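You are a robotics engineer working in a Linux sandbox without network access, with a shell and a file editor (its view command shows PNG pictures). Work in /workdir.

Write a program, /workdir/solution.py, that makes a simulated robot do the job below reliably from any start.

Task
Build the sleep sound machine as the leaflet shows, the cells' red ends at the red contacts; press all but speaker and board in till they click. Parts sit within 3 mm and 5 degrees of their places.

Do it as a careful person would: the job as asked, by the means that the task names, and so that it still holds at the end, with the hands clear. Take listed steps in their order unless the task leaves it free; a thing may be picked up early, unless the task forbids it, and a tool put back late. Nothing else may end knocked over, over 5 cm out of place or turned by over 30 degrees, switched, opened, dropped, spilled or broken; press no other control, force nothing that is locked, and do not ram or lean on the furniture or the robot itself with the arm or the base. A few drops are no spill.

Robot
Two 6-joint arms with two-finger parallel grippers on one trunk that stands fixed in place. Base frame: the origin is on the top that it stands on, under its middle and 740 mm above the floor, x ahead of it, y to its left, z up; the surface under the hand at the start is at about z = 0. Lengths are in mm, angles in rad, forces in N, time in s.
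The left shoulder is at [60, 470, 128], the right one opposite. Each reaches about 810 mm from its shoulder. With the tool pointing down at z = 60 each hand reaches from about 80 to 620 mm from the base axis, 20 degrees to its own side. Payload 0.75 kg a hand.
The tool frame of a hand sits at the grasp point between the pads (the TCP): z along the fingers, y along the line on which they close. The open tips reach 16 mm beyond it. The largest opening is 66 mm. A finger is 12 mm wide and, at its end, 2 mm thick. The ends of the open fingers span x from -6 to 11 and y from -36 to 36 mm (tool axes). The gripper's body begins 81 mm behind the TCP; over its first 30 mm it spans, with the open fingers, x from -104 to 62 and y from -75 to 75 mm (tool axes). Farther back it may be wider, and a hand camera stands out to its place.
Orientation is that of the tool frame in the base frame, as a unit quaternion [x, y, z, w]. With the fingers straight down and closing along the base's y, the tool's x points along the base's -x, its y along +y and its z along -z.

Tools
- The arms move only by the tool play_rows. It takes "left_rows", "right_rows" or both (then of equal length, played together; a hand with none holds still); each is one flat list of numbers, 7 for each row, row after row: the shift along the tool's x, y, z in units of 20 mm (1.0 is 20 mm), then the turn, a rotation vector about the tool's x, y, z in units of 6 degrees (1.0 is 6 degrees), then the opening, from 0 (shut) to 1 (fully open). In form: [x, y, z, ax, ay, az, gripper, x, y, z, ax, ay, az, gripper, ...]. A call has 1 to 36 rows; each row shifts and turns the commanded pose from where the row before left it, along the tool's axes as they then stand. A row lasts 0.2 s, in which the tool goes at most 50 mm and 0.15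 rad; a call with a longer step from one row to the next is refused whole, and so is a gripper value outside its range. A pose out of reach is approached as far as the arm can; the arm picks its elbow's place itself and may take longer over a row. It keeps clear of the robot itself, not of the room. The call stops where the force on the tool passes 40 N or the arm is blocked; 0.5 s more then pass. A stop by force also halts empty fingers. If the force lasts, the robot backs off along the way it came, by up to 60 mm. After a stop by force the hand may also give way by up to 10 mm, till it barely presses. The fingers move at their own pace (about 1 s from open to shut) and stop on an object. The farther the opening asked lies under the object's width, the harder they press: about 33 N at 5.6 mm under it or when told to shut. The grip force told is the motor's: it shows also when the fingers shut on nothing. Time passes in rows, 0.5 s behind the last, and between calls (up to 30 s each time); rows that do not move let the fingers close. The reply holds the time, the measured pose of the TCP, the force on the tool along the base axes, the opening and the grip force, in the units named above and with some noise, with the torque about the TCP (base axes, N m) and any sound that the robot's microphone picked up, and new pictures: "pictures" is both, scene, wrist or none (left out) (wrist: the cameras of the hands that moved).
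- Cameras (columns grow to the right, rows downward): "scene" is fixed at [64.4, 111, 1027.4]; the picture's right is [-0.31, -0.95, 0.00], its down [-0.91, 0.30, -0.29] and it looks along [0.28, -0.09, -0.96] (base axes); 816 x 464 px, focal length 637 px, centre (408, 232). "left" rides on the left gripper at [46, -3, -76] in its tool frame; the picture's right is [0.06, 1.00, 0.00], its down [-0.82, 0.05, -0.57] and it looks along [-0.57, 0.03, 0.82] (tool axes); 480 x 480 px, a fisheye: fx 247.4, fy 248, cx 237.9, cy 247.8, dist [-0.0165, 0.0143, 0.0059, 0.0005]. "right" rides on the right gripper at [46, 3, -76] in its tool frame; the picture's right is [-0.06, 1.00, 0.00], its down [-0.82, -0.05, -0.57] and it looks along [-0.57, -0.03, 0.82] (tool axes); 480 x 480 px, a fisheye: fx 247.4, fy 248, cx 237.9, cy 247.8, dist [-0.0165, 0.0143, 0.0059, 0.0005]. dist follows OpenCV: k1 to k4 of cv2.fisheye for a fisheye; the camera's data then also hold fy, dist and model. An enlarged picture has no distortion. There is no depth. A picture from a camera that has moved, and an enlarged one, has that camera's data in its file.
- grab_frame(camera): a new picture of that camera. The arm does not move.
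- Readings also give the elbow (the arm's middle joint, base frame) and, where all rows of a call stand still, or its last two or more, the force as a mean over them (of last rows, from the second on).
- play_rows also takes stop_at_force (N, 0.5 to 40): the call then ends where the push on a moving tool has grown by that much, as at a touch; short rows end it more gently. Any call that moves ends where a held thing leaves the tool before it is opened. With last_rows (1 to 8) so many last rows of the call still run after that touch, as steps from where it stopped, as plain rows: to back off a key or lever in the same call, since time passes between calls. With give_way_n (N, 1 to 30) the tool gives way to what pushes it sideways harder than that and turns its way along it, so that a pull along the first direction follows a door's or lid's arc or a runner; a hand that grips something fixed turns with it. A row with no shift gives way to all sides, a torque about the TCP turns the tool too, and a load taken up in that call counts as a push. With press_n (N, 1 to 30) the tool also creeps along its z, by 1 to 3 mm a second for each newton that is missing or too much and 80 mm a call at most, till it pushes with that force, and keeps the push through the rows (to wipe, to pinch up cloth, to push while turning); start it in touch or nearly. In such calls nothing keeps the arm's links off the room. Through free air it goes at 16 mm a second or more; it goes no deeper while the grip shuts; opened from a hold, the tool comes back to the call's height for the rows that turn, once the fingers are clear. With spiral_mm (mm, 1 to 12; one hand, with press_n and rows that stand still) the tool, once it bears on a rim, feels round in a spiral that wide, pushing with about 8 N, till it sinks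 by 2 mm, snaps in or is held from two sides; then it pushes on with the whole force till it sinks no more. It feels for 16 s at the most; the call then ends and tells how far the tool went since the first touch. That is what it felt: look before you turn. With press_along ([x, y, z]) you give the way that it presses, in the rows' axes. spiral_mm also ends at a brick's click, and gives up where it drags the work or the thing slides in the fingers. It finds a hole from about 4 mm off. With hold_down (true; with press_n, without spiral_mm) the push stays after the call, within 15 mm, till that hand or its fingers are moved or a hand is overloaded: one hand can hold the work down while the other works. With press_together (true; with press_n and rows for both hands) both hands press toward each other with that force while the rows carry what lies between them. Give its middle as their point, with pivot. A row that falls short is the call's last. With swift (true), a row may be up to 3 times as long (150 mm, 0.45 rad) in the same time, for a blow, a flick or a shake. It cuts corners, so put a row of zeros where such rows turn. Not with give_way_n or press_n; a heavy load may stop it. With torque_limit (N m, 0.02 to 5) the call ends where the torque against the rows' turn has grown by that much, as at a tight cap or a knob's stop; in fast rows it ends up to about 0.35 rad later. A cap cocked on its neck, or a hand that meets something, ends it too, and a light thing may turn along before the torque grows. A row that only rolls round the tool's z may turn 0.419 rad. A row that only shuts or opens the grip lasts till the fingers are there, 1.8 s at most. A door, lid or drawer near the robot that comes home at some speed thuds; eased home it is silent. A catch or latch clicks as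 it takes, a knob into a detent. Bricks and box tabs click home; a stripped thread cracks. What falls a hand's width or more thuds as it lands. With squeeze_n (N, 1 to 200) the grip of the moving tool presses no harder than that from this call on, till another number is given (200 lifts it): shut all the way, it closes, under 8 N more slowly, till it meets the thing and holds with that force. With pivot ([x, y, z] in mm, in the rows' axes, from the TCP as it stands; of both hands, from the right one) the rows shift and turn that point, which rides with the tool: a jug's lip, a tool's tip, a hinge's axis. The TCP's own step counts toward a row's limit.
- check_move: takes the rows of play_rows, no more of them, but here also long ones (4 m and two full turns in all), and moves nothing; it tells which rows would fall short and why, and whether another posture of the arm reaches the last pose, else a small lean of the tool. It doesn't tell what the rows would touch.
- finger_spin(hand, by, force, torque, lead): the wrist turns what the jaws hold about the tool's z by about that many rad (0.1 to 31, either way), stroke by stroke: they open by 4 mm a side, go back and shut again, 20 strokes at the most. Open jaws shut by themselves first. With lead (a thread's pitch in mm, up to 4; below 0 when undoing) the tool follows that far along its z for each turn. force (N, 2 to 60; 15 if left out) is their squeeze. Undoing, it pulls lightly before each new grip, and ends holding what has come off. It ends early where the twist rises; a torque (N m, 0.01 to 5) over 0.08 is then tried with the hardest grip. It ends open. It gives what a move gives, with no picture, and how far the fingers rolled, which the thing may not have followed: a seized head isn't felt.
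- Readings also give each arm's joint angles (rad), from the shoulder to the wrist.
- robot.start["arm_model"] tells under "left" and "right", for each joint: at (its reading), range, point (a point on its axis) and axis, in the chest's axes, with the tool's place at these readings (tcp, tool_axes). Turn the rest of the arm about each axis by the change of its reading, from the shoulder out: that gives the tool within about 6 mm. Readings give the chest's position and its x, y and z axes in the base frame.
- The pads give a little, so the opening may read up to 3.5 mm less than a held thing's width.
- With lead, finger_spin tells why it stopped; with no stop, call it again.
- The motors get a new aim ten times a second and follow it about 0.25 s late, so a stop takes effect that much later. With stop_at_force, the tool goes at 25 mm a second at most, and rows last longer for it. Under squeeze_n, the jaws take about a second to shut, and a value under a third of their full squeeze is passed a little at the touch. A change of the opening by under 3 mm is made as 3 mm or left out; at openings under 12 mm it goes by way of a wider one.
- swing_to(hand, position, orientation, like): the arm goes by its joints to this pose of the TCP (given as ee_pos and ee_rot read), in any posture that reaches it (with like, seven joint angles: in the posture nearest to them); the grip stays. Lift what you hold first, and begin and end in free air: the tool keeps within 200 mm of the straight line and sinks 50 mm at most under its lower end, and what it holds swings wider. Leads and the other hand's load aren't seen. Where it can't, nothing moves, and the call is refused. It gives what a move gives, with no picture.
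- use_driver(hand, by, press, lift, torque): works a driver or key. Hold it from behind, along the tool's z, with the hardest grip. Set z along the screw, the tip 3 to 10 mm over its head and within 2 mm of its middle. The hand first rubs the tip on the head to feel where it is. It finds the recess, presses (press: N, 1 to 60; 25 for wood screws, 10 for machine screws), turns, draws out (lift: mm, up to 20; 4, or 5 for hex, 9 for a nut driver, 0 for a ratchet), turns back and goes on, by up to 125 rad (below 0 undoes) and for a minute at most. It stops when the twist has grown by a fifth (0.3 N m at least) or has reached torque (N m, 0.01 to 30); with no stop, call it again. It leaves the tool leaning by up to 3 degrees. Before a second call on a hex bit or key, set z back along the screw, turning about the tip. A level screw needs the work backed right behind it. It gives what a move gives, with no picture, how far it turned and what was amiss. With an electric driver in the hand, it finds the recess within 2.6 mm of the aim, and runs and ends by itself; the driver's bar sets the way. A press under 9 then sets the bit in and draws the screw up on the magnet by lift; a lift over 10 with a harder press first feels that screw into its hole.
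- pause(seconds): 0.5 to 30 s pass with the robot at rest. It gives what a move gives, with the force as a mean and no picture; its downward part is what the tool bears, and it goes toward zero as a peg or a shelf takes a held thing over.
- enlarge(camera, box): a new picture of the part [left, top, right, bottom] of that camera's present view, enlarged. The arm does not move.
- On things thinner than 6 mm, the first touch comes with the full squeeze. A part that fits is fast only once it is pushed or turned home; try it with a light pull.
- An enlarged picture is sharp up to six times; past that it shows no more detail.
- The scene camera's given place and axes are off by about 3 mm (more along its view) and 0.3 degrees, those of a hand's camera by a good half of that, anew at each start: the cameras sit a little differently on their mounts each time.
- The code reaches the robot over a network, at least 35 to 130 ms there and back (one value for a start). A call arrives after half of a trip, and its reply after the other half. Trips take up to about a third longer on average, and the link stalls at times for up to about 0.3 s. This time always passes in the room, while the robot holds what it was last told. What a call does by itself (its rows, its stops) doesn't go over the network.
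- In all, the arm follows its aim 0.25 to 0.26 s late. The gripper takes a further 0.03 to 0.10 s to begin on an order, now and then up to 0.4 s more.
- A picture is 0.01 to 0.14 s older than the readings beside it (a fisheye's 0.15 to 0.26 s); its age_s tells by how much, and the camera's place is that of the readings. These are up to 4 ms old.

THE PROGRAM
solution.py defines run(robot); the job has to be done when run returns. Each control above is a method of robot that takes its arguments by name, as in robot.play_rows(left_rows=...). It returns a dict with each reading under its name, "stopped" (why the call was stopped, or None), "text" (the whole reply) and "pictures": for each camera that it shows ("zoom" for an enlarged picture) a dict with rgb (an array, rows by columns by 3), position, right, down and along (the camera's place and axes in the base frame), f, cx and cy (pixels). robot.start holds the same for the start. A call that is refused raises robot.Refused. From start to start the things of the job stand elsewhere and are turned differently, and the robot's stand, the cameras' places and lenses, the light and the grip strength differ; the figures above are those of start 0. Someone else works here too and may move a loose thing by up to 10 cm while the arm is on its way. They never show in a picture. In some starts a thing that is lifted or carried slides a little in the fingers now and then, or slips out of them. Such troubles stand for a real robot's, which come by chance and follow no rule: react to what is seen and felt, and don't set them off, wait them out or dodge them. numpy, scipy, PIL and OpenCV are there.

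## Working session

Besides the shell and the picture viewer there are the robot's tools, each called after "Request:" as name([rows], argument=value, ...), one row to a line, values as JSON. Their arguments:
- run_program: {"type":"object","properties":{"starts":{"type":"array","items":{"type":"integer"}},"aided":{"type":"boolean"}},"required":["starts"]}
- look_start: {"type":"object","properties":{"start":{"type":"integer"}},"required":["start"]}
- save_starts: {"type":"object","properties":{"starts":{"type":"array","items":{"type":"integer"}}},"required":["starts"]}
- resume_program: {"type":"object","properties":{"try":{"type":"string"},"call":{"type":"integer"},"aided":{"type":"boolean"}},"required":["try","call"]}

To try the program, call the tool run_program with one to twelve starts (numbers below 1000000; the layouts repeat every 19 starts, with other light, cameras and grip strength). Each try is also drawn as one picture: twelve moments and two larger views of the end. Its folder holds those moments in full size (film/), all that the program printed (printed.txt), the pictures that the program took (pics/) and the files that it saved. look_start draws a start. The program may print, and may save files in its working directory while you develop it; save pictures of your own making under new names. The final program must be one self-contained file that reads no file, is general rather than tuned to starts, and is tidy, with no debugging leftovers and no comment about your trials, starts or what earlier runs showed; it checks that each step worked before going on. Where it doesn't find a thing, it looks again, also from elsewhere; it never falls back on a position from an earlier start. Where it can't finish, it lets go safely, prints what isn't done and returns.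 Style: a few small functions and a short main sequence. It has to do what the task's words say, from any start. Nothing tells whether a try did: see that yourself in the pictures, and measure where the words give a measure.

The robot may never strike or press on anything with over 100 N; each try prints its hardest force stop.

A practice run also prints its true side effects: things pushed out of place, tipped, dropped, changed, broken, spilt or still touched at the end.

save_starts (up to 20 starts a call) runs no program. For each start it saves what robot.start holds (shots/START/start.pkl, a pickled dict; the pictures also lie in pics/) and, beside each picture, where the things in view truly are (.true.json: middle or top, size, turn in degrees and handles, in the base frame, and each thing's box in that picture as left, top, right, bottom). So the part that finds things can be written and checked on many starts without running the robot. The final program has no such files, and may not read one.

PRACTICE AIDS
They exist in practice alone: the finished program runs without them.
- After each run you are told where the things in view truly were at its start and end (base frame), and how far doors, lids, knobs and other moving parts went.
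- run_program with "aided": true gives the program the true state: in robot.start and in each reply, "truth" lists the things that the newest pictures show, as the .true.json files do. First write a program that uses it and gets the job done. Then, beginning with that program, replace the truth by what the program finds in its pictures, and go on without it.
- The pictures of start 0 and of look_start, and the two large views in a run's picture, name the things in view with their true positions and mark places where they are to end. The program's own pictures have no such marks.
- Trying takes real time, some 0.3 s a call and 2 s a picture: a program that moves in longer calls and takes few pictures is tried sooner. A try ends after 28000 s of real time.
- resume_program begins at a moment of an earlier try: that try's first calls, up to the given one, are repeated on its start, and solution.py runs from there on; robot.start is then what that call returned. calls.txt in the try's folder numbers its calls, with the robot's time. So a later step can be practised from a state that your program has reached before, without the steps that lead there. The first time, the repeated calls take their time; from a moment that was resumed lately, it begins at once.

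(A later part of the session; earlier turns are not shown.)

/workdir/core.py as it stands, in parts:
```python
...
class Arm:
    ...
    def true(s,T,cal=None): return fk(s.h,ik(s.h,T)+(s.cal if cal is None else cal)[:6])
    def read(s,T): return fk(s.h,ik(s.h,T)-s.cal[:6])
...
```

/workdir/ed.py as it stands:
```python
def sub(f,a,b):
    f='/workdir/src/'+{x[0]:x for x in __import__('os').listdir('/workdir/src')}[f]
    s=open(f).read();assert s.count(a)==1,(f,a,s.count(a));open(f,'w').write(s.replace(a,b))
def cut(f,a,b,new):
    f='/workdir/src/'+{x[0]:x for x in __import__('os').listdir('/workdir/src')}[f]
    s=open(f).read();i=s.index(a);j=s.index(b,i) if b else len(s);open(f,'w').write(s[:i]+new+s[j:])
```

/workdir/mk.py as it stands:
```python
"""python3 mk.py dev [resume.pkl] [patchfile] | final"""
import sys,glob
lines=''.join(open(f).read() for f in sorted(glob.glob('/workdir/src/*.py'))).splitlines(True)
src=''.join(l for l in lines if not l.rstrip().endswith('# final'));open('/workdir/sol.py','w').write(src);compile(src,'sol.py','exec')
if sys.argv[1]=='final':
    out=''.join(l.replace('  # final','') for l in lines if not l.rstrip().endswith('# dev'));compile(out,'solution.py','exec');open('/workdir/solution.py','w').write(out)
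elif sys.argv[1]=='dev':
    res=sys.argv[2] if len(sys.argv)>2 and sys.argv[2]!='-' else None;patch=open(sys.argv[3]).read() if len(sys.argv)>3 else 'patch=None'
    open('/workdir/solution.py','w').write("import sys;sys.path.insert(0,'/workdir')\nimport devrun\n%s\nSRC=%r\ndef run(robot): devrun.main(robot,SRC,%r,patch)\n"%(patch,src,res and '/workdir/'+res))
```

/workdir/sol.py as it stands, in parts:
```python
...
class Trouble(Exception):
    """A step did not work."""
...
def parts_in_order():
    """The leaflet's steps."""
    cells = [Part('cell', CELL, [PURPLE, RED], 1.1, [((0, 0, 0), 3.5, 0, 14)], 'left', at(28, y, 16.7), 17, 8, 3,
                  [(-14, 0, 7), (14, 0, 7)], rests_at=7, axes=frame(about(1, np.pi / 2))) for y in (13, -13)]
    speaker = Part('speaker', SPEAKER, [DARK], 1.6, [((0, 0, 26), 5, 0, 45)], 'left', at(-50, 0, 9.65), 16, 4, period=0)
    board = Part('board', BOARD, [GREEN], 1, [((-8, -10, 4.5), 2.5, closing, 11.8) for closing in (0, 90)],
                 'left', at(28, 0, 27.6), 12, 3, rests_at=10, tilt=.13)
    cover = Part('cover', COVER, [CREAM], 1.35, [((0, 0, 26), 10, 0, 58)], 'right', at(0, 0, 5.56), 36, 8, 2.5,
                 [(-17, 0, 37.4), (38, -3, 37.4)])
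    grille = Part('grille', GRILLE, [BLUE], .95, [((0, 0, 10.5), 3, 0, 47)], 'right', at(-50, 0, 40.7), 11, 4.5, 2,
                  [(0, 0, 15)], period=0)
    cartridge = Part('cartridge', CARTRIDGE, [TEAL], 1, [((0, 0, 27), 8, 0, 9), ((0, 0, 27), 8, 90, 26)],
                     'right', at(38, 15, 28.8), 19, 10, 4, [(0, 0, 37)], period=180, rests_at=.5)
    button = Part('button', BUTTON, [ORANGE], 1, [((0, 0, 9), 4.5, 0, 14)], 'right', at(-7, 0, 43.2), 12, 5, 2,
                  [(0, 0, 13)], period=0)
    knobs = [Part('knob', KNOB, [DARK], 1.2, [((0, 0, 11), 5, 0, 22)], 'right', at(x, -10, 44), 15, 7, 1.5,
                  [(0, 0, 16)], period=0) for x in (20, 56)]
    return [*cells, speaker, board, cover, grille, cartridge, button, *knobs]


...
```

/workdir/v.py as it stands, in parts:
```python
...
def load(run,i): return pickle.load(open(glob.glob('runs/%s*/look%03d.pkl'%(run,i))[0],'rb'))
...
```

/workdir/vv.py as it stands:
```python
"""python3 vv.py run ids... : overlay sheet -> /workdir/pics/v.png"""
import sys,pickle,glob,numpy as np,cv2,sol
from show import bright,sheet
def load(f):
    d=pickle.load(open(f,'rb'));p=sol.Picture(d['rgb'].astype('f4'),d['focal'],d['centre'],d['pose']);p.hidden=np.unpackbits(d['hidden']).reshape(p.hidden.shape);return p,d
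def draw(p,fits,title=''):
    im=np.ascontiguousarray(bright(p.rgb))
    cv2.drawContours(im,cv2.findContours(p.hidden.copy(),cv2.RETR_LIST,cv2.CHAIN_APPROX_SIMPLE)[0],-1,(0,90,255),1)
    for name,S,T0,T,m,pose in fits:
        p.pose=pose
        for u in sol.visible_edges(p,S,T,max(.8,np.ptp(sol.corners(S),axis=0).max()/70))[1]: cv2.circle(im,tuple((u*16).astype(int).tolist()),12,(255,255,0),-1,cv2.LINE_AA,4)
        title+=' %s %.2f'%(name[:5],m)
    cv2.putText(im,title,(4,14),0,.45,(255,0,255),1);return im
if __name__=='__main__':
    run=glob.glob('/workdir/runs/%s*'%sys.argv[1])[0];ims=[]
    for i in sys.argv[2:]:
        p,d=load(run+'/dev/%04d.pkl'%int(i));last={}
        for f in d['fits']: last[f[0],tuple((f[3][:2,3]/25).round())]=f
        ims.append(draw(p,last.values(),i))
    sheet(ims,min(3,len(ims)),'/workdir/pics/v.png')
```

Request:
run_program(starts=[41,42,43,44,45,46,47,48,49,50,51,52], aided=true)

```text
start 41: the program ran to its end; ended at 962 s after 428 calls; force stops 0; side effects: none; picture: runs/037_start41/film.png
truly, at the start (base frame, mm): sound machine chassis middle [288.0, 6.0, 17.0], turned -46.0 degrees; small speaker middle [224.0, 241.0, 19.0], turned -94.0 degrees; circuit board middle [347.0, 197.0, 24.0], turned -38.0 degrees; lithium cell middle [209.0, 348.0, 11.0], turned -94.0 degrees; lithium cell middle [254.0, 345.0, 11.0], turned 86.0 degrees; sound machine cover middle [324.0, -234.0, 25.0], turned -104.0 degrees; speaker grille middle [237.0, -156.0, 12.0], turned -104.0 degrees; sound cartridge middle [246.0, -276.0, 23.0], turned -104.0 degrees; power button middle [252.0, -221.0, 11.0], turned -104.0 degrees; control knob middle [205.0, -205.0, 12.0], turned -104.0 degrees; control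 knob middle [163.0, -251.0, 12.0], turned -121.0 degrees; leaflet middle [533.0, 27.0, 133.0], turned -87.0 degrees; cover tray middle [268.0, -220.0, 6.0], turned -104.0 degrees; cell tray middle [275.0, 290.0, 7.0], turned -94.0 degrees
truly, at the end (base frame, mm): sound machine chassis middle [286.0, 4.0, 17.0], turned -46.0 degrees; small speaker middle [251.0, 40.0, 25.0], turned -94.0 degrees; circuit board middle [305.0, -17.0, 41.0], turned -46.0 degrees; lithium cell middle [315.0, -7.0, 17.0], turned -46.0 degrees; lithium cell middle [296.0, -25.0, 17.0], turned -46.0 degrees; sound machine cover middle [286.0, 4.0, 27.0], turned -46.0 degrees; speaker grille middle [251.0, 40.0, 49.0], turned 44.0 degrees; sound cartridge middle [323.0, -14.0, 48.0], turned 135.0 degrees; power button middle [281.0, 8.0, 51.0], turned -42.0 degrees; control knob middle [292.0, -18.0, 52.0], turned -105.0 degrees; control knob middle [170.0, -255.0, 12.0], turned -107.0 degrees; cell tray middle [275.0, 290.0, 7.0], turned -94.0 degrees; cover tray middle [277.0, -235.0, 6.0], turned -107.0 degrees

start 42: the program ran to its end; ended at 866 s after 385 calls; force stops 0; side effects: none; picture: runs/037_start42/film.png
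truly, at the start (base frame, mm): sound machine chassis middle [269.0, 23.0, 17.0], turned -57.0 degrees; small speaker middle [222.0, 233.0, 19.0], turned -90.0 degrees; circuit board middle [338.0, 180.0, 25.0], turned 76.0 degrees; lithium cell middle [200.0, 338.0, 11.0], turned -90.0 degrees; lithium cell middle [245.0, 338.0, 11.0], turned 90.0 degrees; sound machine cover middle [328.0, -215.0, 25.0], turned -90.0 degrees; speaker grille middle [225.0, -160.0, 12.0], turned -90.0 degrees; sound cartridge middle [262.0, -275.0, 23.0], turned -90.0 degrees; power button middle [255.0, -220.0, 11.0], turned -90.0 degrees; control knob middle [205.0, -215.0, 12.0], turned -90.0 degrees; control knob middle [74.0, -250.0, 8.0], turned -58.0 degrees; cell tray middle [270.0, 285.0, 7.0], turned -90.0 degrees; leaflet middle [549.0, 43.0, 133.0], turned -88.0 degrees; cover tray middle [270.0, -215.0, 6.0], turned -90.0 degrees
truly, at the end (base frame, mm): sound machine chassis middle [269.0, 23.0, 17.0], turned -57.0 degrees; small speaker middle [242.0, 65.0, 25.0], turned -85.0 degrees; circuit board middle [284.0, -1.0, 41.0], turned -57.0 degrees; lithium cell middle [295.0, 7.0, 17.0], turned -58.0 degrees; lithium cell middle [273.0, -7.0, 17.0], turned -57.0 degrees; sound machine cover middle [269.0, 23.0, 27.0], turned -57.0 degrees; speaker grille middle [242.0, 65.0, 49.0], turned 77.0 degrees; sound cartridge middle [302.0, -1.0, 48.0], turned 123.0 degrees; power button middle [265.0, 29.0, 51.0], turned 77.0 degrees; control knob middle [271.0, 1.0, 52.0], turned -103.0 degrees; control knob middle [291.0, -30.0, 52.0], turned -85.0 degrees; cell tray middle [270.0, 285.0, 7.0], turned -90.0 degrees; cover tray middle [267.0, -218.0, 6.0], turned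 -91.0 degrees; leaflet middle [549.0, 43.0, 133.0], turned -88.0 degrees

start 43: the program ran to its end; ended at 939 s after 424 calls; force stops 0; side effects: none; picture: runs/037_start43/film.png
truly, at the start (base frame, mm): sound machine chassis middle [242.0, 107.0, 17.0], turned -15.0 degrees; small speaker middle [222.0, 237.0, 19.0], turned -93.0 degrees; circuit board middle [346.0, 226.0, 23.0], turned -36.0 degrees; lithium cell middle [204.0, 343.0, 11.0], turned -93.0 degrees; lithium cell middle [249.0, 341.0, 11.0], turned 87.0 degrees; sound machine cover middle [324.0, -195.0, 25.0], turned -95.0 degrees; speaker grille middle [226.0, -131.0, 12.0], turned -95.0 degrees; sound cartridge middle [254.0, -249.0, 23.0], turned -95.0 degrees; power button middle [251.0, -193.0, 11.0], turned -95.0 degrees; control knob middle [202.0, -184.0, 12.0], turned -95.0 degrees; control knob middle [76.0, -319.0, 8.0], turned 20.0 degrees; cover tray middle [267.0, -190.0, 6.0], turned -95.0 degrees; leaflet middle [527.0, -12.0, 133.0], turned -92.0 degrees; cell tray middle [272.0, 287.0, 7.0], turned -93.0 degrees
truly, at the end (base frame, mm): sound machine chassis middle [229.0, 78.0, 17.0], turned -14.0 degrees; small speaker middle [180.0, 90.0, 25.0], turned -112.0 degrees; circuit board middle [256.0, 70.0, 41.0], turned -14.0 degrees; lithium cell middle [260.0, 83.0, 17.0], turned -14.0 degrees; lithium cell middle [253.0, 58.0, 17.0], turned -14.0 degrees; sound machine cover middle [229.0, 78.0, 27.0], turned -14.0 degrees; speaker grille middle [181.0, 90.0, 49.0], turned 133.0 degrees; sound cartridge middle [270.0, 82.0, 48.0], turned 166.0 degrees; power button middle [222.0, 79.0, 51.0], turned 72.0 degrees; control knob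 middle [246.0, 63.0, 52.0], turned 116.0 degrees; control knob middle [281.0, 54.0, 52.0], turned -129.0 degrees; cell tray middle [272.0, 287.0, 7.0], turned -93.0 degrees; cover tray middle [264.0, -192.0, 6.0], turned -96.0 degrees

start 44: the program ran to its end; ended at 902 s after 400 calls; force stops 0; side effects: none; picture: runs/037_start44/film.png
truly, at the start (base frame, mm): sound machine chassis middle [244.0, 31.0, 17.0], turned 22.0 degrees; small speaker middle [227.0, 245.0, 19.0], turned -84.0 degrees; circuit board middle [322.0, 392.0, 27.0], turned 51.0 degrees; lithium cell middle [194.0, 347.0, 11.0], turned -84.0 degrees; lithium cell middle [239.0, 351.0, 11.0], turned 96.0 degrees; sound machine cover middle [328.0, -215.0, 25.0], turned -90.0 degrees; speaker grille middle [225.0, -160.0, 12.0], turned -90.0 degrees; sound cartridge middle [262.0, -275.0, 23.0], turned -90.0 degrees; power button middle [255.0, -220.0, 11.0], turned -90.0 degrees; control knob middle [205.0, -215.0, 12.0], turned -90.0 degrees; control knob middle [232.0, -350.0, 8.0], turned 22.0 degrees; cover tray middle [270.0, -215.0, 6.0], turned -90.0 degrees; cell tray middle [269.0, 301.0, 7.0], turned -84.0 degrees; leaflet middle [526.0, 12.0, 133.0], turned -94.0 degrees
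truly, at the end (base frame, mm): sound machine chassis middle [245.0, 33.0, 17.0], turned 23.0 degrees; small speaker middle [199.0, 14.0, 25.0], turned -93.0 degrees; circuit board middle [270.0, 43.0, 41.0], turned 23.0 degrees; lithium cell middle [266.0, 56.0, 17.0], turned 23.0 degrees; lithium cell middle [276.0, 32.0, 17.0], turned 23.0 degrees; sound machine cover middle [245.0, 33.0, 27.0], turned 23.0 degrees; speaker grille middle [199.0, 14.0, 49.0], turned -83.0 degrees; sound cartridge middle [273.0, 61.0, 48.0], turned 23.0 degrees; power button middle [238.0, 30.0, 51.0], turned 35.0 degrees; control knob middle [300.0, 45.0, 52.0], turned 141.0 degrees; control knob middle [267.0, 31.0, 52.0], turned -92.0 degrees; cell tray middle [267.0, 301.0, 7.0], turned -84.0 degrees; cover tray middle [267.0, -220.0, 6.0], turned -91.0 degrees

start 45: the program ran to its end; ended at 527 s after 233 calls; force stops 0; side effects: none; picture: runs/037_start45/film.png
truly, at the start (base frame, mm): sound machine chassis middle [280.0, 16.0, 17.0], turned -142.0 degrees; small speaker middle [238.0, 232.0, 19.0], turned -88.0 degrees; circuit board middle [348.0, 391.0, 25.0], turned -180.0 degrees; lithium cell middle [213.0, 336.0, 11.0], turned -88.0 degrees; lithium cell middle [258.0, 337.0, 11.0], turned 92.0 degrees; sound machine cover middle [335.0, -210.0, 25.0], turned -91.0 degrees; speaker grille middle [233.0, -153.0, 12.0], turned -91.0 degrees; sound cartridge middle [269.0, -269.0, 23.0], turned -91.0 degrees; power button middle [262.0, -214.0, 11.0], turned -91.0 degrees; control knob middle [212.0, -208.0, 12.0], turned -91.0 degrees; control knob middle [124.0, -276.0, 8.0], turned 79.0 degrees; cover tray middle [277.0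, -209.0, 6.0], turned -91.0 degrees; cell tray middle [284.0, 285.0, 7.0], turned -88.0 degrees; leaflet middle [556.0, 78.0, 133.0], turned -90.0 degrees
truly, at the end (base frame, mm): sound machine chassis middle [279.0, 17.0, 17.0], turned -142.0 degrees; small speaker middle [162.0, 247.0, 22.0], turned -118.0 degrees; circuit board middle [348.0, 391.0, 25.0], turned -180.0 degrees; lithium cell middle [249.0, 11.0, 17.0], turned -142.0 degrees; lithium cell middle [265.0, -10.0, 17.0], turned -142.0 degrees; sound machine cover middle [335.0, -210.0, 25.0], turned -91.0 degrees; speaker grille middle [233.0, -153.0, 12.0], turned -91.0 degrees; sound cartridge middle [269.0, -269.0, 23.0], turned -91.0 degrees; power button middle [262.0, -214.0, 11.0], turned -91.0 degrees; control knob middle [212.0, -208.0, 12.0], turned -91.0 degrees; control knob middle [124.0, -276.0, 8.0], turned 79.0 degrees; cell tray middle [284.0, 285.0, 7.0], turned -88.0 degrees; cover tray middle [277.0, -209.0, 6.0], turned -91.0 degrees; leaflet middle [556.0, 78.0, 133.0], turned -90.0 degrees

start 46: the program ran to its end; ended at 845 s after 382 calls; force stops 0; side effects: none; picture: runs/037_start46/film.png
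truly, at the start (base frame, mm): sound machine chassis middle [281.0, -4.0, 17.0], turned 174.0 degrees; small speaker middle [287.0, 206.0, 19.0], turned -87.0 degrees; circuit board middle [439.0, 309.0, 25.0], turned 168.0 degrees; lithium cell middle [261.0, 310.0, 11.0], turned -87.0 degrees; lithium cell middle [306.0, 312.0, 11.0], turned 93.0 degrees; sound machine cover middle [378.0, -265.0, 25.0], turned -90.0 degrees; speaker grille middle [275.0, -210.0, 12.0], turned -90.0 degrees; sound cartridge middle [312.0, -325.0, 23.0], turned -90.0 degrees; power button middle [305.0, -270.0, 11.0], turned -90.0 degrees; control knob middle [255.0, -265.0, 12.0], turned -90.0 degrees; cover tray middle [320.0, -265.0, 6.0], turned -90.0 degrees; cell tray middle [333.0, 260.0, 7.0], turned -87.0 degrees; leaflet middle [573.0, -14.0, 133.0], turned -89.0 degrees
truly, at the end (base frame, mm): sound machine chassis middle [281.0, -3.0, 17.0], turned 173.0 degrees; small speaker middle [330.0, -9.0, 25.0], turned 54.0 degrees; circuit board middle [252.0, 0.0, 41.0], turned 173.0 degrees; lithium cell middle [254.0, 13.0, 17.0], turned 173.0 degrees; lithium cell middle [251.0, -13.0, 17.0], turned 173.0 degrees; sound machine cover middle [281.0, -3.0, 27.0], turned 173.0 degrees; speaker grille middle [330.0, -9.0, 49.0], turned 136.0 degrees; sound cartridge middle [241.0, -14.0, 48.0], turned -7.0 degrees; power button middle [287.0, -4.0, 51.0], turned -68.0 degrees; control knob middle [261.0, 9.0, 52.0], turned -40.0 degrees; control knob middle [226.0, 13.0, 52.0], turned -137.0 degrees; cover tray middle [315.0, -267.0, 6.0], turned -91.0 degrees; cell tray middle [333.0, 260.0, 7.0], turned -87.0 degrees

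start 47: the program ran to its end; ended at 847 s after 392 calls; force stops 0; side effects: none; picture: runs/037_start47/film.png
truly, at the start (base frame, mm): sound machine chassis middle [302.0, -54.0, 17.0], turned -149.0 degrees; small speaker middle [244.0, 129.0, 19.0], turned -100.0 degrees; circuit board middle [403.0, 217.0, 27.0], turned 115.0 degrees; lithium cell middle [241.0, 236.0, 11.0], turned -100.0 degrees; lithium cell middle [285.0, 229.0, 11.0], turned 80.0 degrees; sound machine cover middle [380.0, -257.0, 25.0], turned -89.0 degrees; speaker grille middle [276.0, -204.0, 12.0], turned -89.0 degrees; sound cartridge middle [315.0, -318.0, 23.0], turned -89.0 degrees; power button middle [307.0, -263.0, 11.0], turned -89.0 degrees; control knob middle [257.0, -259.0, 12.0], turned -89.0 degrees; control knob middle [91.0, -284.0, 8.0], turned 151.0 degrees; cover tray middle [322.0, -258.0, 6.0], turned -89.0 degrees; cell tray middle [301.0, 172.0, 7.0], turned -100.0 degrees; leaflet middle [598.0, 22.0, 133.0], turned -90.0 degrees
truly, at the end (base frame, mm): sound machine chassis middle [300.0, -55.0, 17.0], turned -149.0 degrees; small speaker middle [343.0, -29.0, 25.0], turned 51.0 degrees; circuit board middle [276.0, -70.0, 41.0], turned -149.0 degrees; lithium cell middle [269.0, -58.0, 17.0], turned -149.0 degrees; lithium cell middle [283.0, -80.0, 17.0], turned -149.0 degrees; sound machine cover middle [300.0, -55.0, 27.0], turned -149.0 degrees; speaker grille middle [343.0, -29.0, 49.0], turned -58.0 degrees; sound cartridge middle [274.0, -88.0, 48.0], turned 30.0 degrees; power button middle [306.0, -52.0, 51.0], turned -75.0 degrees; control knob middle [277.0, -57.0, 52.0], turned -75.0 degrees; control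 knob middle [246.0, -75.0, 52.0], turned -179.0 degrees; cover tray middle [318.0, -260.0, 6.0], turned -90.0 degrees; cell tray middle [300.0, 172.0, 7.0], turned -100.0 degrees

start 48: the program ran to its end; ended at 902 s after 379 calls; force stops 0; side effects: none; picture: runs/037_start48/film.png
truly, at the start (base frame, mm): sound machine chassis middle [351.0, 25.0, 17.0], turned 164.0 degrees; small speaker middle [282.0, 153.0, 19.0], turned -87.0 degrees; circuit board middle [389.0, 132.0, 22.0], turned 13.0 degrees; lithium cell middle [255.0, 256.0, 11.0], turned -87.0 degrees; lithium cell middle [300.0, 259.0, 11.0], turned 93.0 degrees; sound machine cover middle [378.0, -265.0, 25.0], turned -90.0 degrees; speaker grille middle [275.0, -210.0, 12.0], turned -90.0 degrees; sound cartridge middle [312.0, -325.0, 23.0], turned -90.0 degrees; power button middle [305.0, -270.0, 11.0], turned -90.0 degrees; control knob middle [255.0, -265.0, 12.0], turned -90.0 degrees; control knob middle [253.0, -344.0, 12.0], turned -66.0 degrees; cell tray middle [327.0, 207.0, 7.0], turned -87.0 degrees; cover tray middle [320.0, -265.0, 6.0], turned -90.0 degrees; leaflet middle [581.0, 81.0, 133.0], turned -92.0 degrees
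truly, at the end (base frame, mm): sound machine chassis middle [350.0, 22.0, 17.0], turned 165.0 degrees; small speaker middle [398.0, 9.0, 25.0], turned 137.0 degrees; circuit board middle [323.0, 30.0, 41.0], turned 165.0 degrees; lithium cell middle [326.0, 42.0, 17.0], turned 164.0 degrees; lithium cell middle [320.0, 17.0, 17.0], turned 164.0 degrees; sound machine cover middle [350.0, 22.0, 27.0], turned 165.0 degrees; speaker grille middle [398.0, 9.0, 49.0], turned 60.0 degrees; sound cartridge middle [309.0, 18.0, 48.0], turned 165.0 degrees; power button middle [357.0, 21.0, 51.0], turned 74.0 degrees; control knob middle [298.0, 47.0, 52.0], turned 15.0 degrees; control knob middle [333.0, 38.0, 52.0], turned 98.0 degrees; cover tray middle [315.0, -266.0, 6.0], turned -91.0 degrees; cell tray middle [327.0, 207.0, 7.0], turned -87.0 degrees; leaflet middle [581.0, 81.0, 133.0], turned -92.0 degrees

start 49: the program ran to its end; ended at 849 s after 378 calls; force stops 0; side effects: none; picture: runs/037_start49/film.png
truly, at the start (base frame, mm): sound machine chassis middle [289.0, -12.0, 17.0], turned 22.0 degrees; small speaker middle [288.0, 216.0, 19.0], turned -88.0 degrees; circuit board middle [302.0, 393.0, 21.0], turned -178.0 degrees; lithium cell middle [261.0, 320.0, 11.0], turned -88.0 degrees; lithium cell middle [306.0, 322.0, 11.0], turned 92.0 degrees; sound machine cover middle [381.0, -235.0, 25.0], turned -100.0 degrees; speaker grille middle [290.0, -163.0, 12.0], turned -100.0 degrees; sound cartridge middle [306.0, -282.0, 23.0], turned -100.0 degrees; power button middle [309.0, -227.0, 11.0], turned -100.0 degrees; control knob middle [260.0, -213.0, 12.0], turned -100.0 degrees; control knob middle [214.0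, -297.0, 12.0], turned 132.0 degrees; cover tray middle [324.0, -225.0, 6.0], turned -100.0 degrees; cell tray middle [334.0, 270.0, 7.0], turned -88.0 degrees; leaflet middle [576.0, -47.0, 133.0], turned -92.0 degrees
truly, at the end (base frame, mm): sound machine chassis middle [290.0, -13.0, 17.0], turned 22.0 degrees; small speaker middle [244.0, -31.0, 25.0], turned -111.0 degrees; circuit board middle [316.0, -3.0, 41.0], turned 22.0 degrees; lithium cell middle [321.0, -14.0, 17.0], turned 21.0 degrees; lithium cell middle [311.0, 10.0, 17.0], turned 21.0 degrees; sound machine cover middle [290.0, -13.0, 27.0], turned 22.0 degrees; speaker grille middle [243.0, -31.0, 49.0], turned -94.0 degrees; sound cartridge middle [319.0, 14.0, 48.0], turned 22.0 degrees; power button middle [283.0, -16.0, 51.0], turned -93.0 degrees; control knob middle [312.0, -15.0, 52.0], turned -109.0 degrees; control knob middle [345.0, -2.0, 52.0], turned -103.0 degrees; cell tray middle [333.0, 270.0, 7.0], turned -88.0 degrees; cover tray middle [319.0, -228.0, 6.0], turned -101.0 degrees

start 50: the program ran to its end; ended at 921 s after 387 calls; force stops 0; side effects: none; picture: runs/037_start50/film.png
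truly, at the start (base frame, mm): sound machine chassis middle [359.0, -14.0, 17.0], turned -8.0 degrees; small speaker middle [284.0, 202.0, 19.0], turned -84.0 degrees; circuit board middle [382.0, 270.0, 28.0], turned -57.0 degrees; lithium cell middle [251.0, 304.0, 11.0], turned -84.0 degrees; lithium cell middle [296.0, 309.0, 11.0], turned 96.0 degrees; sound machine cover middle [378.0, -265.0, 25.0], turned -90.0 degrees; speaker grille middle [275.0, -210.0, 12.0], turned -90.0 degrees; sound cartridge middle [312.0, -325.0, 23.0], turned -90.0 degrees; power button middle [305.0, -270.0, 11.0], turned -90.0 degrees; control knob middle [255.0, -265.0, 12.0], turned -90.0 degrees; control knob middle [180.0, -330.0, 8.0], turned -178.0 degrees; cell tray middle [327.0, 259.0, 7.0], turned -84.0 degrees; cover tray middle [320.0, -265.0, 6.0], turned -90.0 degrees; leaflet middle [577.0, -91.0, 133.0], turned -93.0 degrees
truly, at the end (base frame, mm): sound machine chassis middle [358.0, -13.0, 17.0], turned -8.0 degrees; small speaker middle [309.0, -6.0, 25.0], turned 41.0 degrees; circuit board middle [385.0, -18.0, 41.0], turned -8.0 degrees; lithium cell middle [384.0, -30.0, 17.0], turned -8.0 degrees; lithium cell middle [388.0, -5.0, 17.0], turned -9.0 degrees; sound machine cover middle [358.0, -13.0, 27.0], turned -8.0 degrees; speaker grille middle [309.0, -6.0, 49.0], turned -68.0 degrees; sound cartridge middle [396.0, -4.0, 48.0], turned -8.0 degrees; power button middle [351.0, -13.0, 51.0], turned 64.0 degrees; control knob middle [411.0, -32.0, 52.0], turned 81.0 degrees; control knob middle [376.0, -27.0, 52.0], turned -36.0 degrees; cover tray middle [318.0, -267.0, 6.0], turned -91.0 degrees; cell tray middle [326.0, 259.0, 7.0], turned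 -84.0 degrees; leaflet middle [577.0, -91.0, 133.0], turned -93.0 degrees

start 51: the program ran to its end; ended at 897 s after 391 calls; force stops 0; side effects: none; picture: runs/037_start51/film.png
truly, at the start (base frame, mm): sound machine chassis middle [273.0, 74.0, 17.0], turned 26.0 degrees; small speaker middle [243.0, 244.0, 19.0], turned -85.0 degrees; circuit board middle [315.0, 335.0, 28.0], turned -100.0 degrees; lithium cell middle [212.0, 347.0, 11.0], turned -85.0 degrees; lithium cell middle [257.0, 350.0, 11.0], turned 95.0 degrees; sound machine cover middle [338.0, -207.0, 25.0], turned -91.0 degrees; speaker grille middle [236.0, -150.0, 12.0], turned -91.0 degrees; sound cartridge middle [270.0, -265.0, 23.0], turned -91.0 degrees; power button middle [265.0, -210.0, 11.0], turned -91.0 degrees; control knob middle [215.0, -204.0, 12.0], turned -91.0 degrees; control knob middle [77.0, -312.0, 8.0], turned -13.0 degrees; cover tray middle [280.0, -206.0, 6.0], turned -91.0 degrees; leaflet middle [525.0, -7.0, 133.0], turned -88.0 degrees; cell tray middle [286.0, 300.0, 7.0], turned -85.0 degrees
truly, at the end (base frame, mm): sound machine chassis middle [270.0, 77.0, 17.0], turned 29.0 degrees; small speaker middle [226.0, 54.0, 25.0], turned -104.0 degrees; circuit board middle [295.0, 92.0, 41.0], turned 29.0 degrees; lithium cell middle [301.0, 80.0, 17.0], turned 29.0 degrees; lithium cell middle [288.0, 102.0, 17.0], turned 28.0 degrees; sound machine cover middle [270.0, 77.0, 27.0], turned 29.0 degrees; speaker grille middle [226.0, 54.0, 49.0], turned 74.0 degrees; sound cartridge middle [296.0, 109.0, 48.0], turned 29.0 degrees; power button middle [264.0, 75.0, 51.0], turned 88.0 degrees; control knob middle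 [293.0, 79.0, 52.0], turned 73.0 degrees; control knob middle [324.0, 96.0, 52.0], turned 120.0 degrees; cell tray middle [286.0, 300.0, 7.0], turned -85.0 degrees; cover tray middle [278.0, -209.0, 6.0], turned -92.0 degrees

start 52: the program ran to its end; ended at 506 s after 228 calls; force stops 0; side effects: none; picture: runs/037_start52/film.png
truly, at the start (base frame, mm): sound machine chassis middle [333.0, 17.0, 17.0], turned -91.0 degrees; small speaker middle [290.0, 240.0, 19.0], turned -83.0 degrees; circuit board middle [396.0, 290.0, 26.0], turned -168.0 degrees; lithium cell middle [255.0, 341.0, 11.0], turned -83.0 degrees; lithium cell middle [299.0, 347.0, 11.0], turned 97.0 degrees; sound machine cover middle [380.0, -233.0, 25.0], turned -97.0 degrees; speaker grille middle [284.0, -166.0, 12.0], turned -97.0 degrees; sound cartridge middle [307.0, -285.0, 23.0], turned -97.0 degrees; power button middle [307.0, -229.0, 11.0], turned -97.0 degrees; control knob middle [258.0, -219.0, 12.0], turned -97.0 degrees; control knob middle [222.0, -300.0, 12.0], turned 64.0 degrees; cover tray middle [322.0, -226.0, 6.0], turned -97.0 degrees; cell tray middle [331.0, 297.0, 7.0], turned -83.0 degrees; leaflet middle [585.0, 24.0, 133.0], turned -87.0 degrees
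truly, at the end (base frame, mm):
```

```bash
cd /workdir; python3 s2.py 037 | cut -c1-500
```

```text
## 037_start41 END t 962 calls 428 FAILED
  8 c324 S[0.5 -0.2 -0.9 t0 m0.39]
  9 c357 !!knob: the fingers are 24.3 mm apart on the knob !!knob: the fingers are 25.8 mm apart on the knob !!knob: the fingers are 25.2 mm apart on the knob !!knob: the fingers are 25.5 mm apart on the knob !!knob: the fingers are 23.7 mm apart on the knob !!knob: the fingers are 24.9 mm apart on the knob !!Stopped: the knob could not be fitted. Not fitte
## 037_start42 END t 866 calls 385 BUILT
  6 c259 held[0.1 -0.1 3.2 -0 -0 -0]0.93
## 037_start43 END t 939 calls 424 BUILT
## 037_start44 END t 902 calls 400 BUILT
  1 c89 !!cell: the fingers are 0.0 mm apart on the cell
  8 c327 (1.7,4.5|10.4) (0.1,1.3|1.6)
## 037_start45 END t 527 calls 233 FAILED
  0 c38 !!cell: the cell is no longer under the hand
  2 c146 [156] row 9 (left hand): the held thing left the tool !!speaker: the left arm was stopped: stopped in ro !!speaker: no speaker is to be seen !!Stopped: the speaker could not be fitted. Not fi
## 037_start46 END t 845 calls 382 BUILT
## 037_start47 END t 847 calls 392 BUILT
## 037_start48 END t 902 calls 379 BUILT
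## 037_start49 END t 849 calls 378 BUILT
  0 c38 S[-0.2 0.7 -0.3 t0 m0.36] S[-0.8 0.7 1.6 t2 m0.37]
## 037_start50 END t 920 calls 387 BUILT
## 037_start51 END t 897 calls 391 BUILT
  0 c38 S[-0.2 0.4 -0.1 t1 m0.30] S[-0.7 0.4 1.4 t1 m0.35]
## 037_start52 END t 506 calls 228 FAILED
  2 c139 [151] row 9 (left hand): the held thing left the tool !!speaker: the left arm was stopped: stopped in ro !!speaker: no speaker is to be seen !!Stopped: the speaker could not be fitted. Not fi
```

```bash
cd /workdir; sed -n '/===== 2/,/left the tool/p' runs/037_start45/log.txt | cut -c1-250 | tail -14; sed -n '/===== 9/,$p' runs/037_start41/log.txt | cut -c1-150 | head -30; python3 - <<'E'
from ed import *
sub('b','[((0, 0, 26), 5, 0, 45)]','[((0, 0, 26), 15, 0, 45)]')
E
python3 mk.py dev runs/037_start45/state2.pkl; grep -n "^15[0-9]\|^ *15[0-9]" runs/037_start45/calls.txt | cut -c1-200
```

```text
===== 2 call 146 t 351
  plan speaker 0.0 axis [ 0.  0. -1.] w 45
  match 148 speaker 0.88+1.32 [235.1 229.3   4.2] 0
  plan speaker 0.0 axis [ 0.  0. -1.] w 45
  fit 150 speaker 1.11 [ 0.02 -0.05 -0.    0.02 -0.03  0.  ]
   settle [-0.63 -1.01  0.98]
   settle [-0.74  0.07  0.29]
   grasp [ 0.3  -0.01  0.35]
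   width 43.2
  fit 155 speaker 1.16 [-0.35  0.15  0.61 -0.01  0.17  0.13]
  fit 155 speaker 1.17 [-0.07  0.    0.07  0.01  0.09  0.09]
  held [ 0.28  0.16 -0.6   0.01  0.17 -0.13] 1.16
   [156] stopped in row 9 (left hand): the held thing left the tool; the commanded pose is now the measured one
===== 9 call 357 t 780
  plan knob 2.8 axis [-0.14  0.   -0.99] w 22
  match 359 knob 1.10+0.46 [ 161.1 -254.1    2.6] 0
  plan knob 2.9 axis [-0.14  0.   -0.99] w 22
  fit 361 knob 0.42 [-0.09 -0.14  0.74  0.    0.01 -0.  ]
   settle [1.5  0.77 1.7 ]
   settle [-0.07  0.88  0.03]
   grasp [0.09 0.19 0.18]
   width 24.3
knob: the fingers are 24.3 mm apart on the knob
  match 369 knob 1.05+0.74 [ 161.6 -254.2    4. ] -0
  match 369 knob 0.51+0.13 [ 132.4 -415.9    0. ] 0
  match 369 knob 0.51+0.13 [ 132.4 -415.9    0. ] 0
  survey [ 162.29 -251.76] [('knob', 162, -254)]
  plan knob 2.8 axis [-0.14  0.   -0.99] w 22
  match 371 knob 1.25+0.41 [ 162.1 -254.6    3.1] 0
  plan knob 2.8 axis [-0.14  0.   -0.99] w 22
  fit 373 knob 0.38 [ 0.06 -0.23  0.29 -0.02 -0.    0.  ]
   settle [ 0.01 -0.49  0.  ]
   settle [-0.08 -0.08 -0.59]
   grasp [0.4  0.2  0.36]
   width 25.8
knob: the fingers are 25.8 mm apart on the knob
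  match 381 knob 1.09+0.66 [ 163.2 -254.5    4.1] -0
  match 381 knob 0.54+0.12 [ 135.  -418.2    0. ] 0
  survey [ 161.62 -254.18] [('knob', 163, -255)]
  plan knob 2.8 axis [-0.14  0.   -0.99] w 22
  match 383 knob 1.26+0.41 [ 163.6 -254.7    2.8] 0
  plan knob 2.8 axis [-0.14  0.   -0.99] w 22
  fit 385 knob 0.40 [ 0.11  0.01  0.57 -0.02  0.01 -0.  ]
150:150 357.6 s enlarge
151:151 360.8 s play_rows
152:152 364.2 s play_rows
153:153 369.3 s play_rows
154:154 370.8 s play_rows
155:155 370.9 s enlarge
156:156 374.1 s play_rows
157:157 375.1 s play_rows
158:158 378.1 s play_rows
159:159 380.2 s play_rows
```

Request:
resume_program(try="037_start45", call=146, aided=true)

```text
start 45: the program ran to its end; ended at 875 s after 241 calls; force stops 0; side effects: none; picture: runs/038_start45/film.png
truly, at the start (base frame, mm): sound machine chassis middle [280.0, 16.0, 17.0], turned -142.0 degrees; small speaker middle [238.0, 232.0, 19.0], turned -88.0 degrees; circuit board middle [348.0, 391.0, 25.0], turned -180.0 degrees; lithium cell middle [213.0, 336.0, 11.0], turned -88.0 degrees; lithium cell middle [258.0, 337.0, 11.0], turned 92.0 degrees; sound machine cover middle [335.0, -210.0, 25.0], turned -91.0 degrees; speaker grille middle [233.0, -153.0, 12.0], turned -91.0 degrees; sound cartridge middle [269.0, -269.0, 23.0], turned -91.0 degrees; power button middle [262.0, -214.0, 11.0], turned -91.0 degrees; control knob middle [212.0, -208.0, 12.0], turned -91.0 degrees; control knob middle [124.0, -276.0, 8.0], turned 79.0 degrees; cover tray middle [277.0, -209.0, 6.0], turned -91.0 degrees; cell tray middle [284.0, 285.0, 7.0], turned -88.0 degrees; leaflet middle [556.0, 78.0, 133.0], turned -90.0 degrees
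truly, at the end (base frame, mm): sound machine chassis middle [278.0, 18.0, 17.0], turned -142.0 degrees; small speaker middle [318.0, 48.0, 25.0], turned -83.0 degrees; circuit board middle [256.0, 0.0, 41.0], turned -142.0 degrees; lithium cell middle [248.0, 11.0, 17.0], turned -142.0 degrees; lithium cell middle [264.0, -10.0, 17.0], turned -142.0 degrees; sound machine cover middle [278.0, 18.0, 27.0], turned -142.0 degrees; speaker grille middle [318.0, 49.0, 49.0], turned 68.0 degrees; sound cartridge middle [257.0, -18.0, 48.0], turned -143.0 degrees; power button middle [284.0, 22.0, 51.0], turned 66.0 degrees; control knob middle [257.0, 13.0, 52.0], turned -83.0 degrees; control knob middle [228.0, -9.0, 52.0], turned 132.0 degrees; cell tray middle [284.0, 285.0, 7.0], turned -88.0 degrees; cover tray middle [274.0, -212.0, 6.0], turned -92.0 degrees; leaflet middle [556.0, 78.0, 133.0], turned -90.0 degrees
```

```bash
cd /workdir; python3 s2.py 038 | cut -c1-500; grep -m12 "held\|width\|left the" runs/038*/log.txt
```

```text
## 038_start45 END t 875 calls 387 BUILT
  4 c198 held[0.0 0.1 4.9 0 0 0]0.73
  6 c263 held[0.1 0.1 7.2 -0 -0 1]0.46
   width 42.7
  held [ 0.13  0.17 -0.9   1.09 -0.11 -0.05] 1.22
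  held [-0.11 -0.   -0.57 -0.91 -0.08 -0.05] 1.24
  held [ 0.05 -0.01 -0.12 -0.08  0.28  0.01] 1.23
  held [-0.   -0.01 -0.07 -0.14 -0.02  0.11] 1.21
  held [-0.    0.01 -0.04  0.01  0.01  0.13] 1.16
   width 10.8
  held [ 0.52  0.25 -0.77 -0.04 -0.3  -0.34] 0.68
  held [ 0.04  0.03 -0.03 -0.12 -0.01  0.02] 0.76
  held [-0.07 -0.01  0.02  0.02  0.04  0.26] 0.76
  held [-0.36  0.   -0.14 -0.04  0.95  0.16] 0.74
  held [-0.    0.    0.04  0.26 -0.45  0.07] 0.68
```

```bash
cd /workdir; python3 vv.py 037_start41 359 361 369; cat > exp7.py <<'E'
def patch(sol):
    old=sol.mount
    def mount(arms,part,parts):
        old(arms,part,parts);raise sol.Trouble('dev stop')
    sol.mount=mount
E
python3 mk.py dev runs/037_start52/state2.pkl exp7.py
```

```text
Traceback (most recent call last):
  File "/workdir/vv.py", line 17, in <module>
    p,d=load(run+'/dev/%04d.pkl'%int(i));last={}
        ~~~~^^^^^^^^^^^^^^^^^^^^^^^^^^^^
  File "/workdir/vv.py", line 5, in load
    d=pickle.load(open(f,'rb'));p=sol.Picture(d['rgb'].astype('f4'),d['focal'],d['centre'],d['pose']);p.hidden=np.unpackbits(d['hidden']).reshape(p.hidden.shape);return p,d
                                                                                                               ~~~~~~~~~~~~~~~~~~~~~~~~~~~~~~~~~~^^^^^^^^^^^^^^^^
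ValueError: cannot reshape array of size 65032 into shape (255,255)
```

Request:
resume_program(try="037_start52", call=139, aided=true)

```text
start 52: the program ran to its end; ended at 385 s after 27 calls; force stops 0; side effects: none; picture: runs/039_start52/film.png
truly, at the start (base frame, mm): sound machine chassis middle [333.0, 17.0, 17.0], turned -91.0 degrees; small speaker middle [290.0, 240.0, 19.0], turned -83.0 degrees; circuit board middle [396.0, 290.0, 26.0], turned -168.0 degrees; lithium cell middle [255.0, 341.0, 11.0], turned -83.0 degrees; lithium cell middle [299.0, 347.0, 11.0], turned 97.0 degrees; sound machine cover middle [380.0, -233.0, 25.0], turned -97.0 degrees; speaker grille middle [284.0, -166.0, 12.0], turned -97.0 degrees; sound cartridge middle [307.0, -285.0, 23.0], turned -97.0 degrees; power button middle [307.0, -229.0, 11.0], turned -97.0 degrees; control knob middle [258.0, -219.0, 12.0], turned -97.0 degrees; control knob middle [222.0, -300.0, 12.0], turned 64.0 degrees; cover tray middle [322.0, -226.0, 6.0], turned -97.0 degrees; cell tray middle [331.0, 297.0, 7.0], turned -83.0 degrees; leaflet middle [585.0, 24.0, 133.0], turned -87.0 degrees
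truly, at the end (base frame, mm): sound machine chassis middle [333.0, 17.0, 17.0], turned -91.0 degrees; small speaker middle [334.0, 67.0, 25.0], turned -98.0 degrees; circuit board middle [396.0, 290.0, 26.0], turned -167.0 degrees; lithium cell middle [319.0, -11.0, 17.0], turned -91.0 degrees; lithium cell middle [345.0, -11.0, 17.0], turned -90.0 degrees; sound machine cover middle [380.0, -233.0, 25.0], turned -97.0 degrees; speaker grille middle [284.0, -166.0, 12.0], turned -97.0 degrees; sound cartridge middle [307.0, -285.0, 23.0], turned -97.0 degrees; power button middle [307.0, -229.0, 11.0], turned -97.0 degrees; control knob middle [258.0, -219.0, 12.0], turned -97.0 degrees; control knob middle [222.0, -300.0, 12.0], turned 64.0 degrees; cell tray middle [331.0, 297.0, 7.0], turned -83.0 degrees; cover tray middle [322.0, -226.0, 6.0], turned -97.0 degrees
```

```bash
cd /workdir; python3 s2.py 039 | cut -c1-500; grep -m12 "held\|width\|left the" runs/039*/log.txt
```

```text
## 039_start52 END t 384 calls 166 FAILED
  2 c139 !!Stopped: dev stop. Not fitted: board, cover, gri
   width 42.4
  held [-0.59  0.22 -1.38 -0.38 -0.13 -0.05] 1.26
  held [ 0.01  0.02 -0.05  0.04  0.03  0.  ] 1.25
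  held [0.04 0.01 0.18 0.34 0.03 0.08] 1.23
  held [ 0.02 -0.01 -0.08  0.06  0.04  0.07] 1.34
  held [-0.01 -0.   -0.02 -0.08 -0.11 -0.01] 1.19
```

View /workdir/pics/v.png

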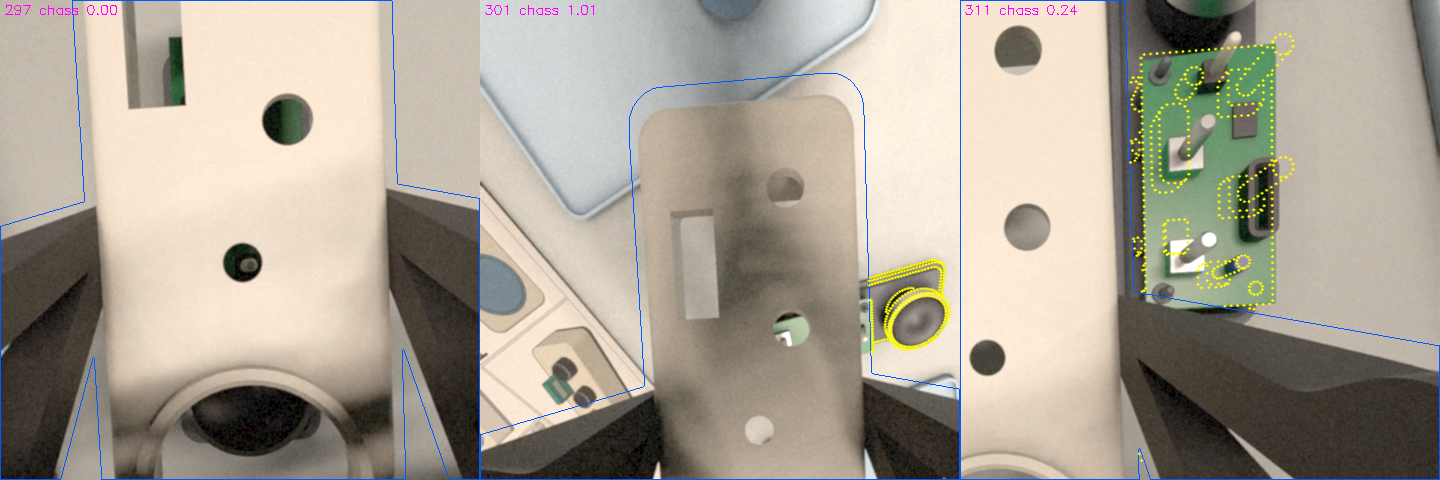

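```bash
cd /workdir; sed -i "s/np.unpackbits(d\['hidden'\]).reshape(p.hidden.shape)/np.unpackbits(d['hidden'])[:p.hidden.size].reshape(p.hidden.shape)/" vv.py; python3 - <<'E'
s=open('/workdir/vv.py').read()
s=s.replace("ims.append(draw(p,last.values(),i))","ims.append(cv2.resize(draw(p,last.values(),i),(400,400)))")
open('/workdir/vv.py','w').write(s)
E
python3 vv.py 037_start41 359 361 369
```

```text
(no output)
```

View /workdir/pics/v.png

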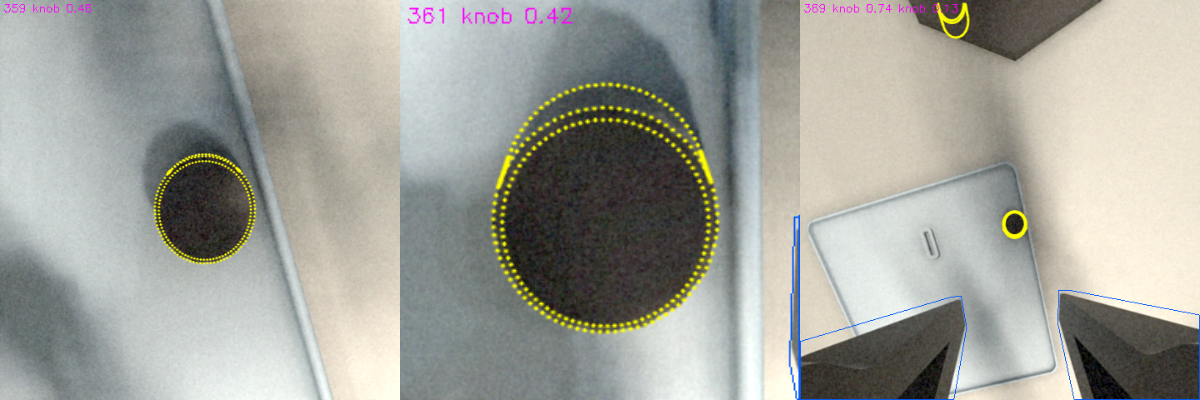

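```bash
cd /workdir; python3 - <<'E'
import pickle,numpy as np,glob,json
np.set_printoptions(suppress=True,precision=2)
d=pickle.load(open('runs/037_start41/dev/0361.pkl','rb'))
for t in d['truth']: print(t)
print(d['pose'][:3,3],d['fits'][-1][3])
seen=set()
for f in sorted(glob.glob('shots/*/pics/*scene*.true.json'),key=lambda f:int(f.split('/')[1])):
    T=json.load(open(f));T=T if isinstance(T,list) else T.get('things',T)
    tr={t['name']:t for t in T if 'tray' in t['name']}
    out=[]
    for t in T:
        for nm,tn in(('knob','cover tray'),('board','cell tray')):
            if nm in t['name'] and tn in tr:
                a=np.radians(tr[tn]['yaw']);v=np.subtract(t['centre'][:2],tr[tn]['centre'][:2]);l=(round(v@[np.cos(a),np.sin(a)]),round(v@[-np.sin(a),np.cos(a)]))
                if l!=(0,-65): out.append((nm,l,t['tilt'],t['foot_top_z']))
    print(f.split('/')[1],out)
print([(t['name'],t['size'],t['foot_top_z']) for t in tr.values()])
E
```

```text
{'name': 'sound machine chassis', 'centre': [286.0, 4.0, 17.0], 'size': [160.0, 58.0, 34.0], 'yaw': -46.0, 'tilt': 0, 'foot_top_z': [0.0, 34.0]}
{'name': 'small speaker', 'centre': [251.0, 40.0, 25.0], 'size': [45.0, 45.0, 30.0], 'yaw': -94.0, 'tilt': 0, 'foot_top_z': [10.0, 40.0]}
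{'name': 'circuit board', 'centre': [305.0, -17.0, 41.0], 'size': [92.0, 46.0, 28.0], 'yaw': -46.0, 'tilt': 0, 'foot_top_z': [27.0, 55.0]}
{'name': 'lithium cell', 'centre': [315.0, -7.0, 17.0], 'size': [50.0, 14.0, 14.0], 'yaw': -46.0, 'tilt': 0, 'foot_top_z': [10.0, 24.0]}
{'name': 'lithium cell', 'centre': [296.0, -25.0, 17.0], 'size': [50.0, 14.0, 14.0], 'yaw': -46.0, 'tilt': 0, 'foot_top_z': [10.0, 24.0]}
{'name': 'sound machine cover', 'centre': [286.0, 4.0, 27.0], 'size': [160.0, 58.0, 41.0], 'yaw': -46.0, 'tilt': 0, 'foot_top_z': [6.0, 48.0]}
{'name': 'speaker grille', 'centre': [251.0, 40.0, 49.0], 'size': [47.0, 47.0, 15.0], 'yaw': 44.0, 'tilt': 0, 'foot_top_z': [41.0, 57.0]}
{'name': 'sound cartridge', 'centre': [323.0, -14.0, 48.0], 'size': [26.0, 9.0, 37.0], 'yaw': 135.0, 'tilt': 0, 'foot_top_z': [29.0, 66.0]}
{'name': 'power button', 'centre': [281.0, 8.0, 51.0], 'size': [14.0, 14.0, 13.0], 'yaw': -42.0, 'tilt': 0, 'foot_top_z': [44.0, 57.0]}
{'name': 'control knob', 'centre': [292.0, -18.0, 52.0], 'size': [22.0, 22.0, 16.0], 'yaw': -105.0, 'tilt': 0, 'foot_top_z': [44.0, 60.0]}
{'name': 'control knob', 'centre': [162.0, -253.0, 12.0], 'size': [22.0, 22.0, 16.0], 'yaw': -121.0, 'tilt': 0, 'foot_top_z': [4.0, 20.0]}
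{'name': 'cover tray', 'centre': [266.0, -223.0, 6.0], 'size': [220.0, 220.0, 12.0], 'yaw': -104.0, 'tilt': 0, 'foot_top_z': [0.0, 12.0]}
{'name': 'cell tray', 'centre': [275.0, 290.0, 7.0], 'size': [220.0, 220.0, 14.0], 'yaw': -94.0, 'tilt': 0, 'foot_top_z': [0.0, 14.0]}
[ 150.8  -282.58  139.13] [[   0.26   -0.97   -0.01  161.23]
 [   0.97    0.26   -0.   -254.23]
 [   0.     -0.01    1.      3.34]
 [   0.      0.      0.      1.  ]]
0 [('board', (-77, 53), 13, [4.0, 47.0]), ('knob', (1, -65), 0, [4.0, 20.0]), ('knob', (103, -156), 0, [0.0, 16.0])]
1 [('board', (95, 80), 8, [4.0, 46.0]), ('knob', (0, -64), 0, [4.0, 20.0]), ('knob', (1, -283), 0, [0.0, 16.0])]
2 [('board', (-104, -73), 0, [11.0, 39.0]), ('knob', (30, -150), 0, [0.0, 16.0])]
3 [('board', (88, 78), 7, [4.0, 44.0]), ('knob', (1, -65), 0, [4.0, 20.0]), ('knob', (55, -94), 0, [4.0, 20.0])]
4 [('board', (105, 68), 8, [4.0, 46.0]), ('knob', (35, -196), 0, [0.0, 16.0])]
5 [('board', (57, 77), 5, [4.0, 41.0]), ('knob', (145, -179), 0, [0.0, 16.0])]
6 [('board', (-85, 62), 4, [10.0, 44.0]), ('knob', (135, -38), 0, [0.0, 16.0])]
7 [('board', (-104, 68), 0, [11.0, 39.0]), ('knob', (70, -152), 0, [0.0, 16.0])]
8 [('board', (-43, 108), 6, [6.0, 45.0]), ('knob', (21, -284), 0, [0.0, 16.0])]
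9 [('board', (-62, 93), 6, [8.0, 46.0]), ('knob', (22, -231), 0, [0.0, 16.0])]
10 [('board', (78, 58), 9, [4.0, 40.0]), ('knob', (79, -67), 0, [4.0, 20.0])]
11 [('board', (-124, -27), 20, [0.0, 42.0]), ('knob', (-1, -65), 0, [4.0, 20.0]), ('knob', (90, -96), 0, [4.0, 20.0])]
12 [('board', (-5, 56), 11, [4.0, 52.0]), ('knob', (65, -140), 0, [0.0, 16.0])]
13 [('board', (-33, 32), 0, [14.0, 42.0]), ('knob', (110, -200), 0, [0.0, 16.0])]
14 [('board', (15, 64), 13, [4.0, 49.0]), ('knob', (1, -64), 0, [4.0, 20.0]), ('knob', (86, -90), 0, [4.0, 20.0])]
15 [('board', (66, 73), 4, [4.0, 40.0]), ('knob', (57, -196), 0, [0.0, 16.0])]
16 [('board', (41, 25), 6, [4.0, 43.0]), ('knob', (57, -269), 0, [0.0, 16.0])]
17 [('board', (122, 24), 11, [0.0, 46.0]), ('knob', (39, -91), 0, [4.0, 20.0])]
18 [('board', (105, 83), 0, [11.0, 39.0]), ('knob', (-1, -65), 0, [4.0, 20.0]), ('knob', (126, -170), 0, [0.0, 16.0])]
[('cover tray', [220.0, 220.0, 12.0], [0.0, 12.0]), ('cell tray', [220.0, 220.0, 14.0], [0.0, 14.0])]
```

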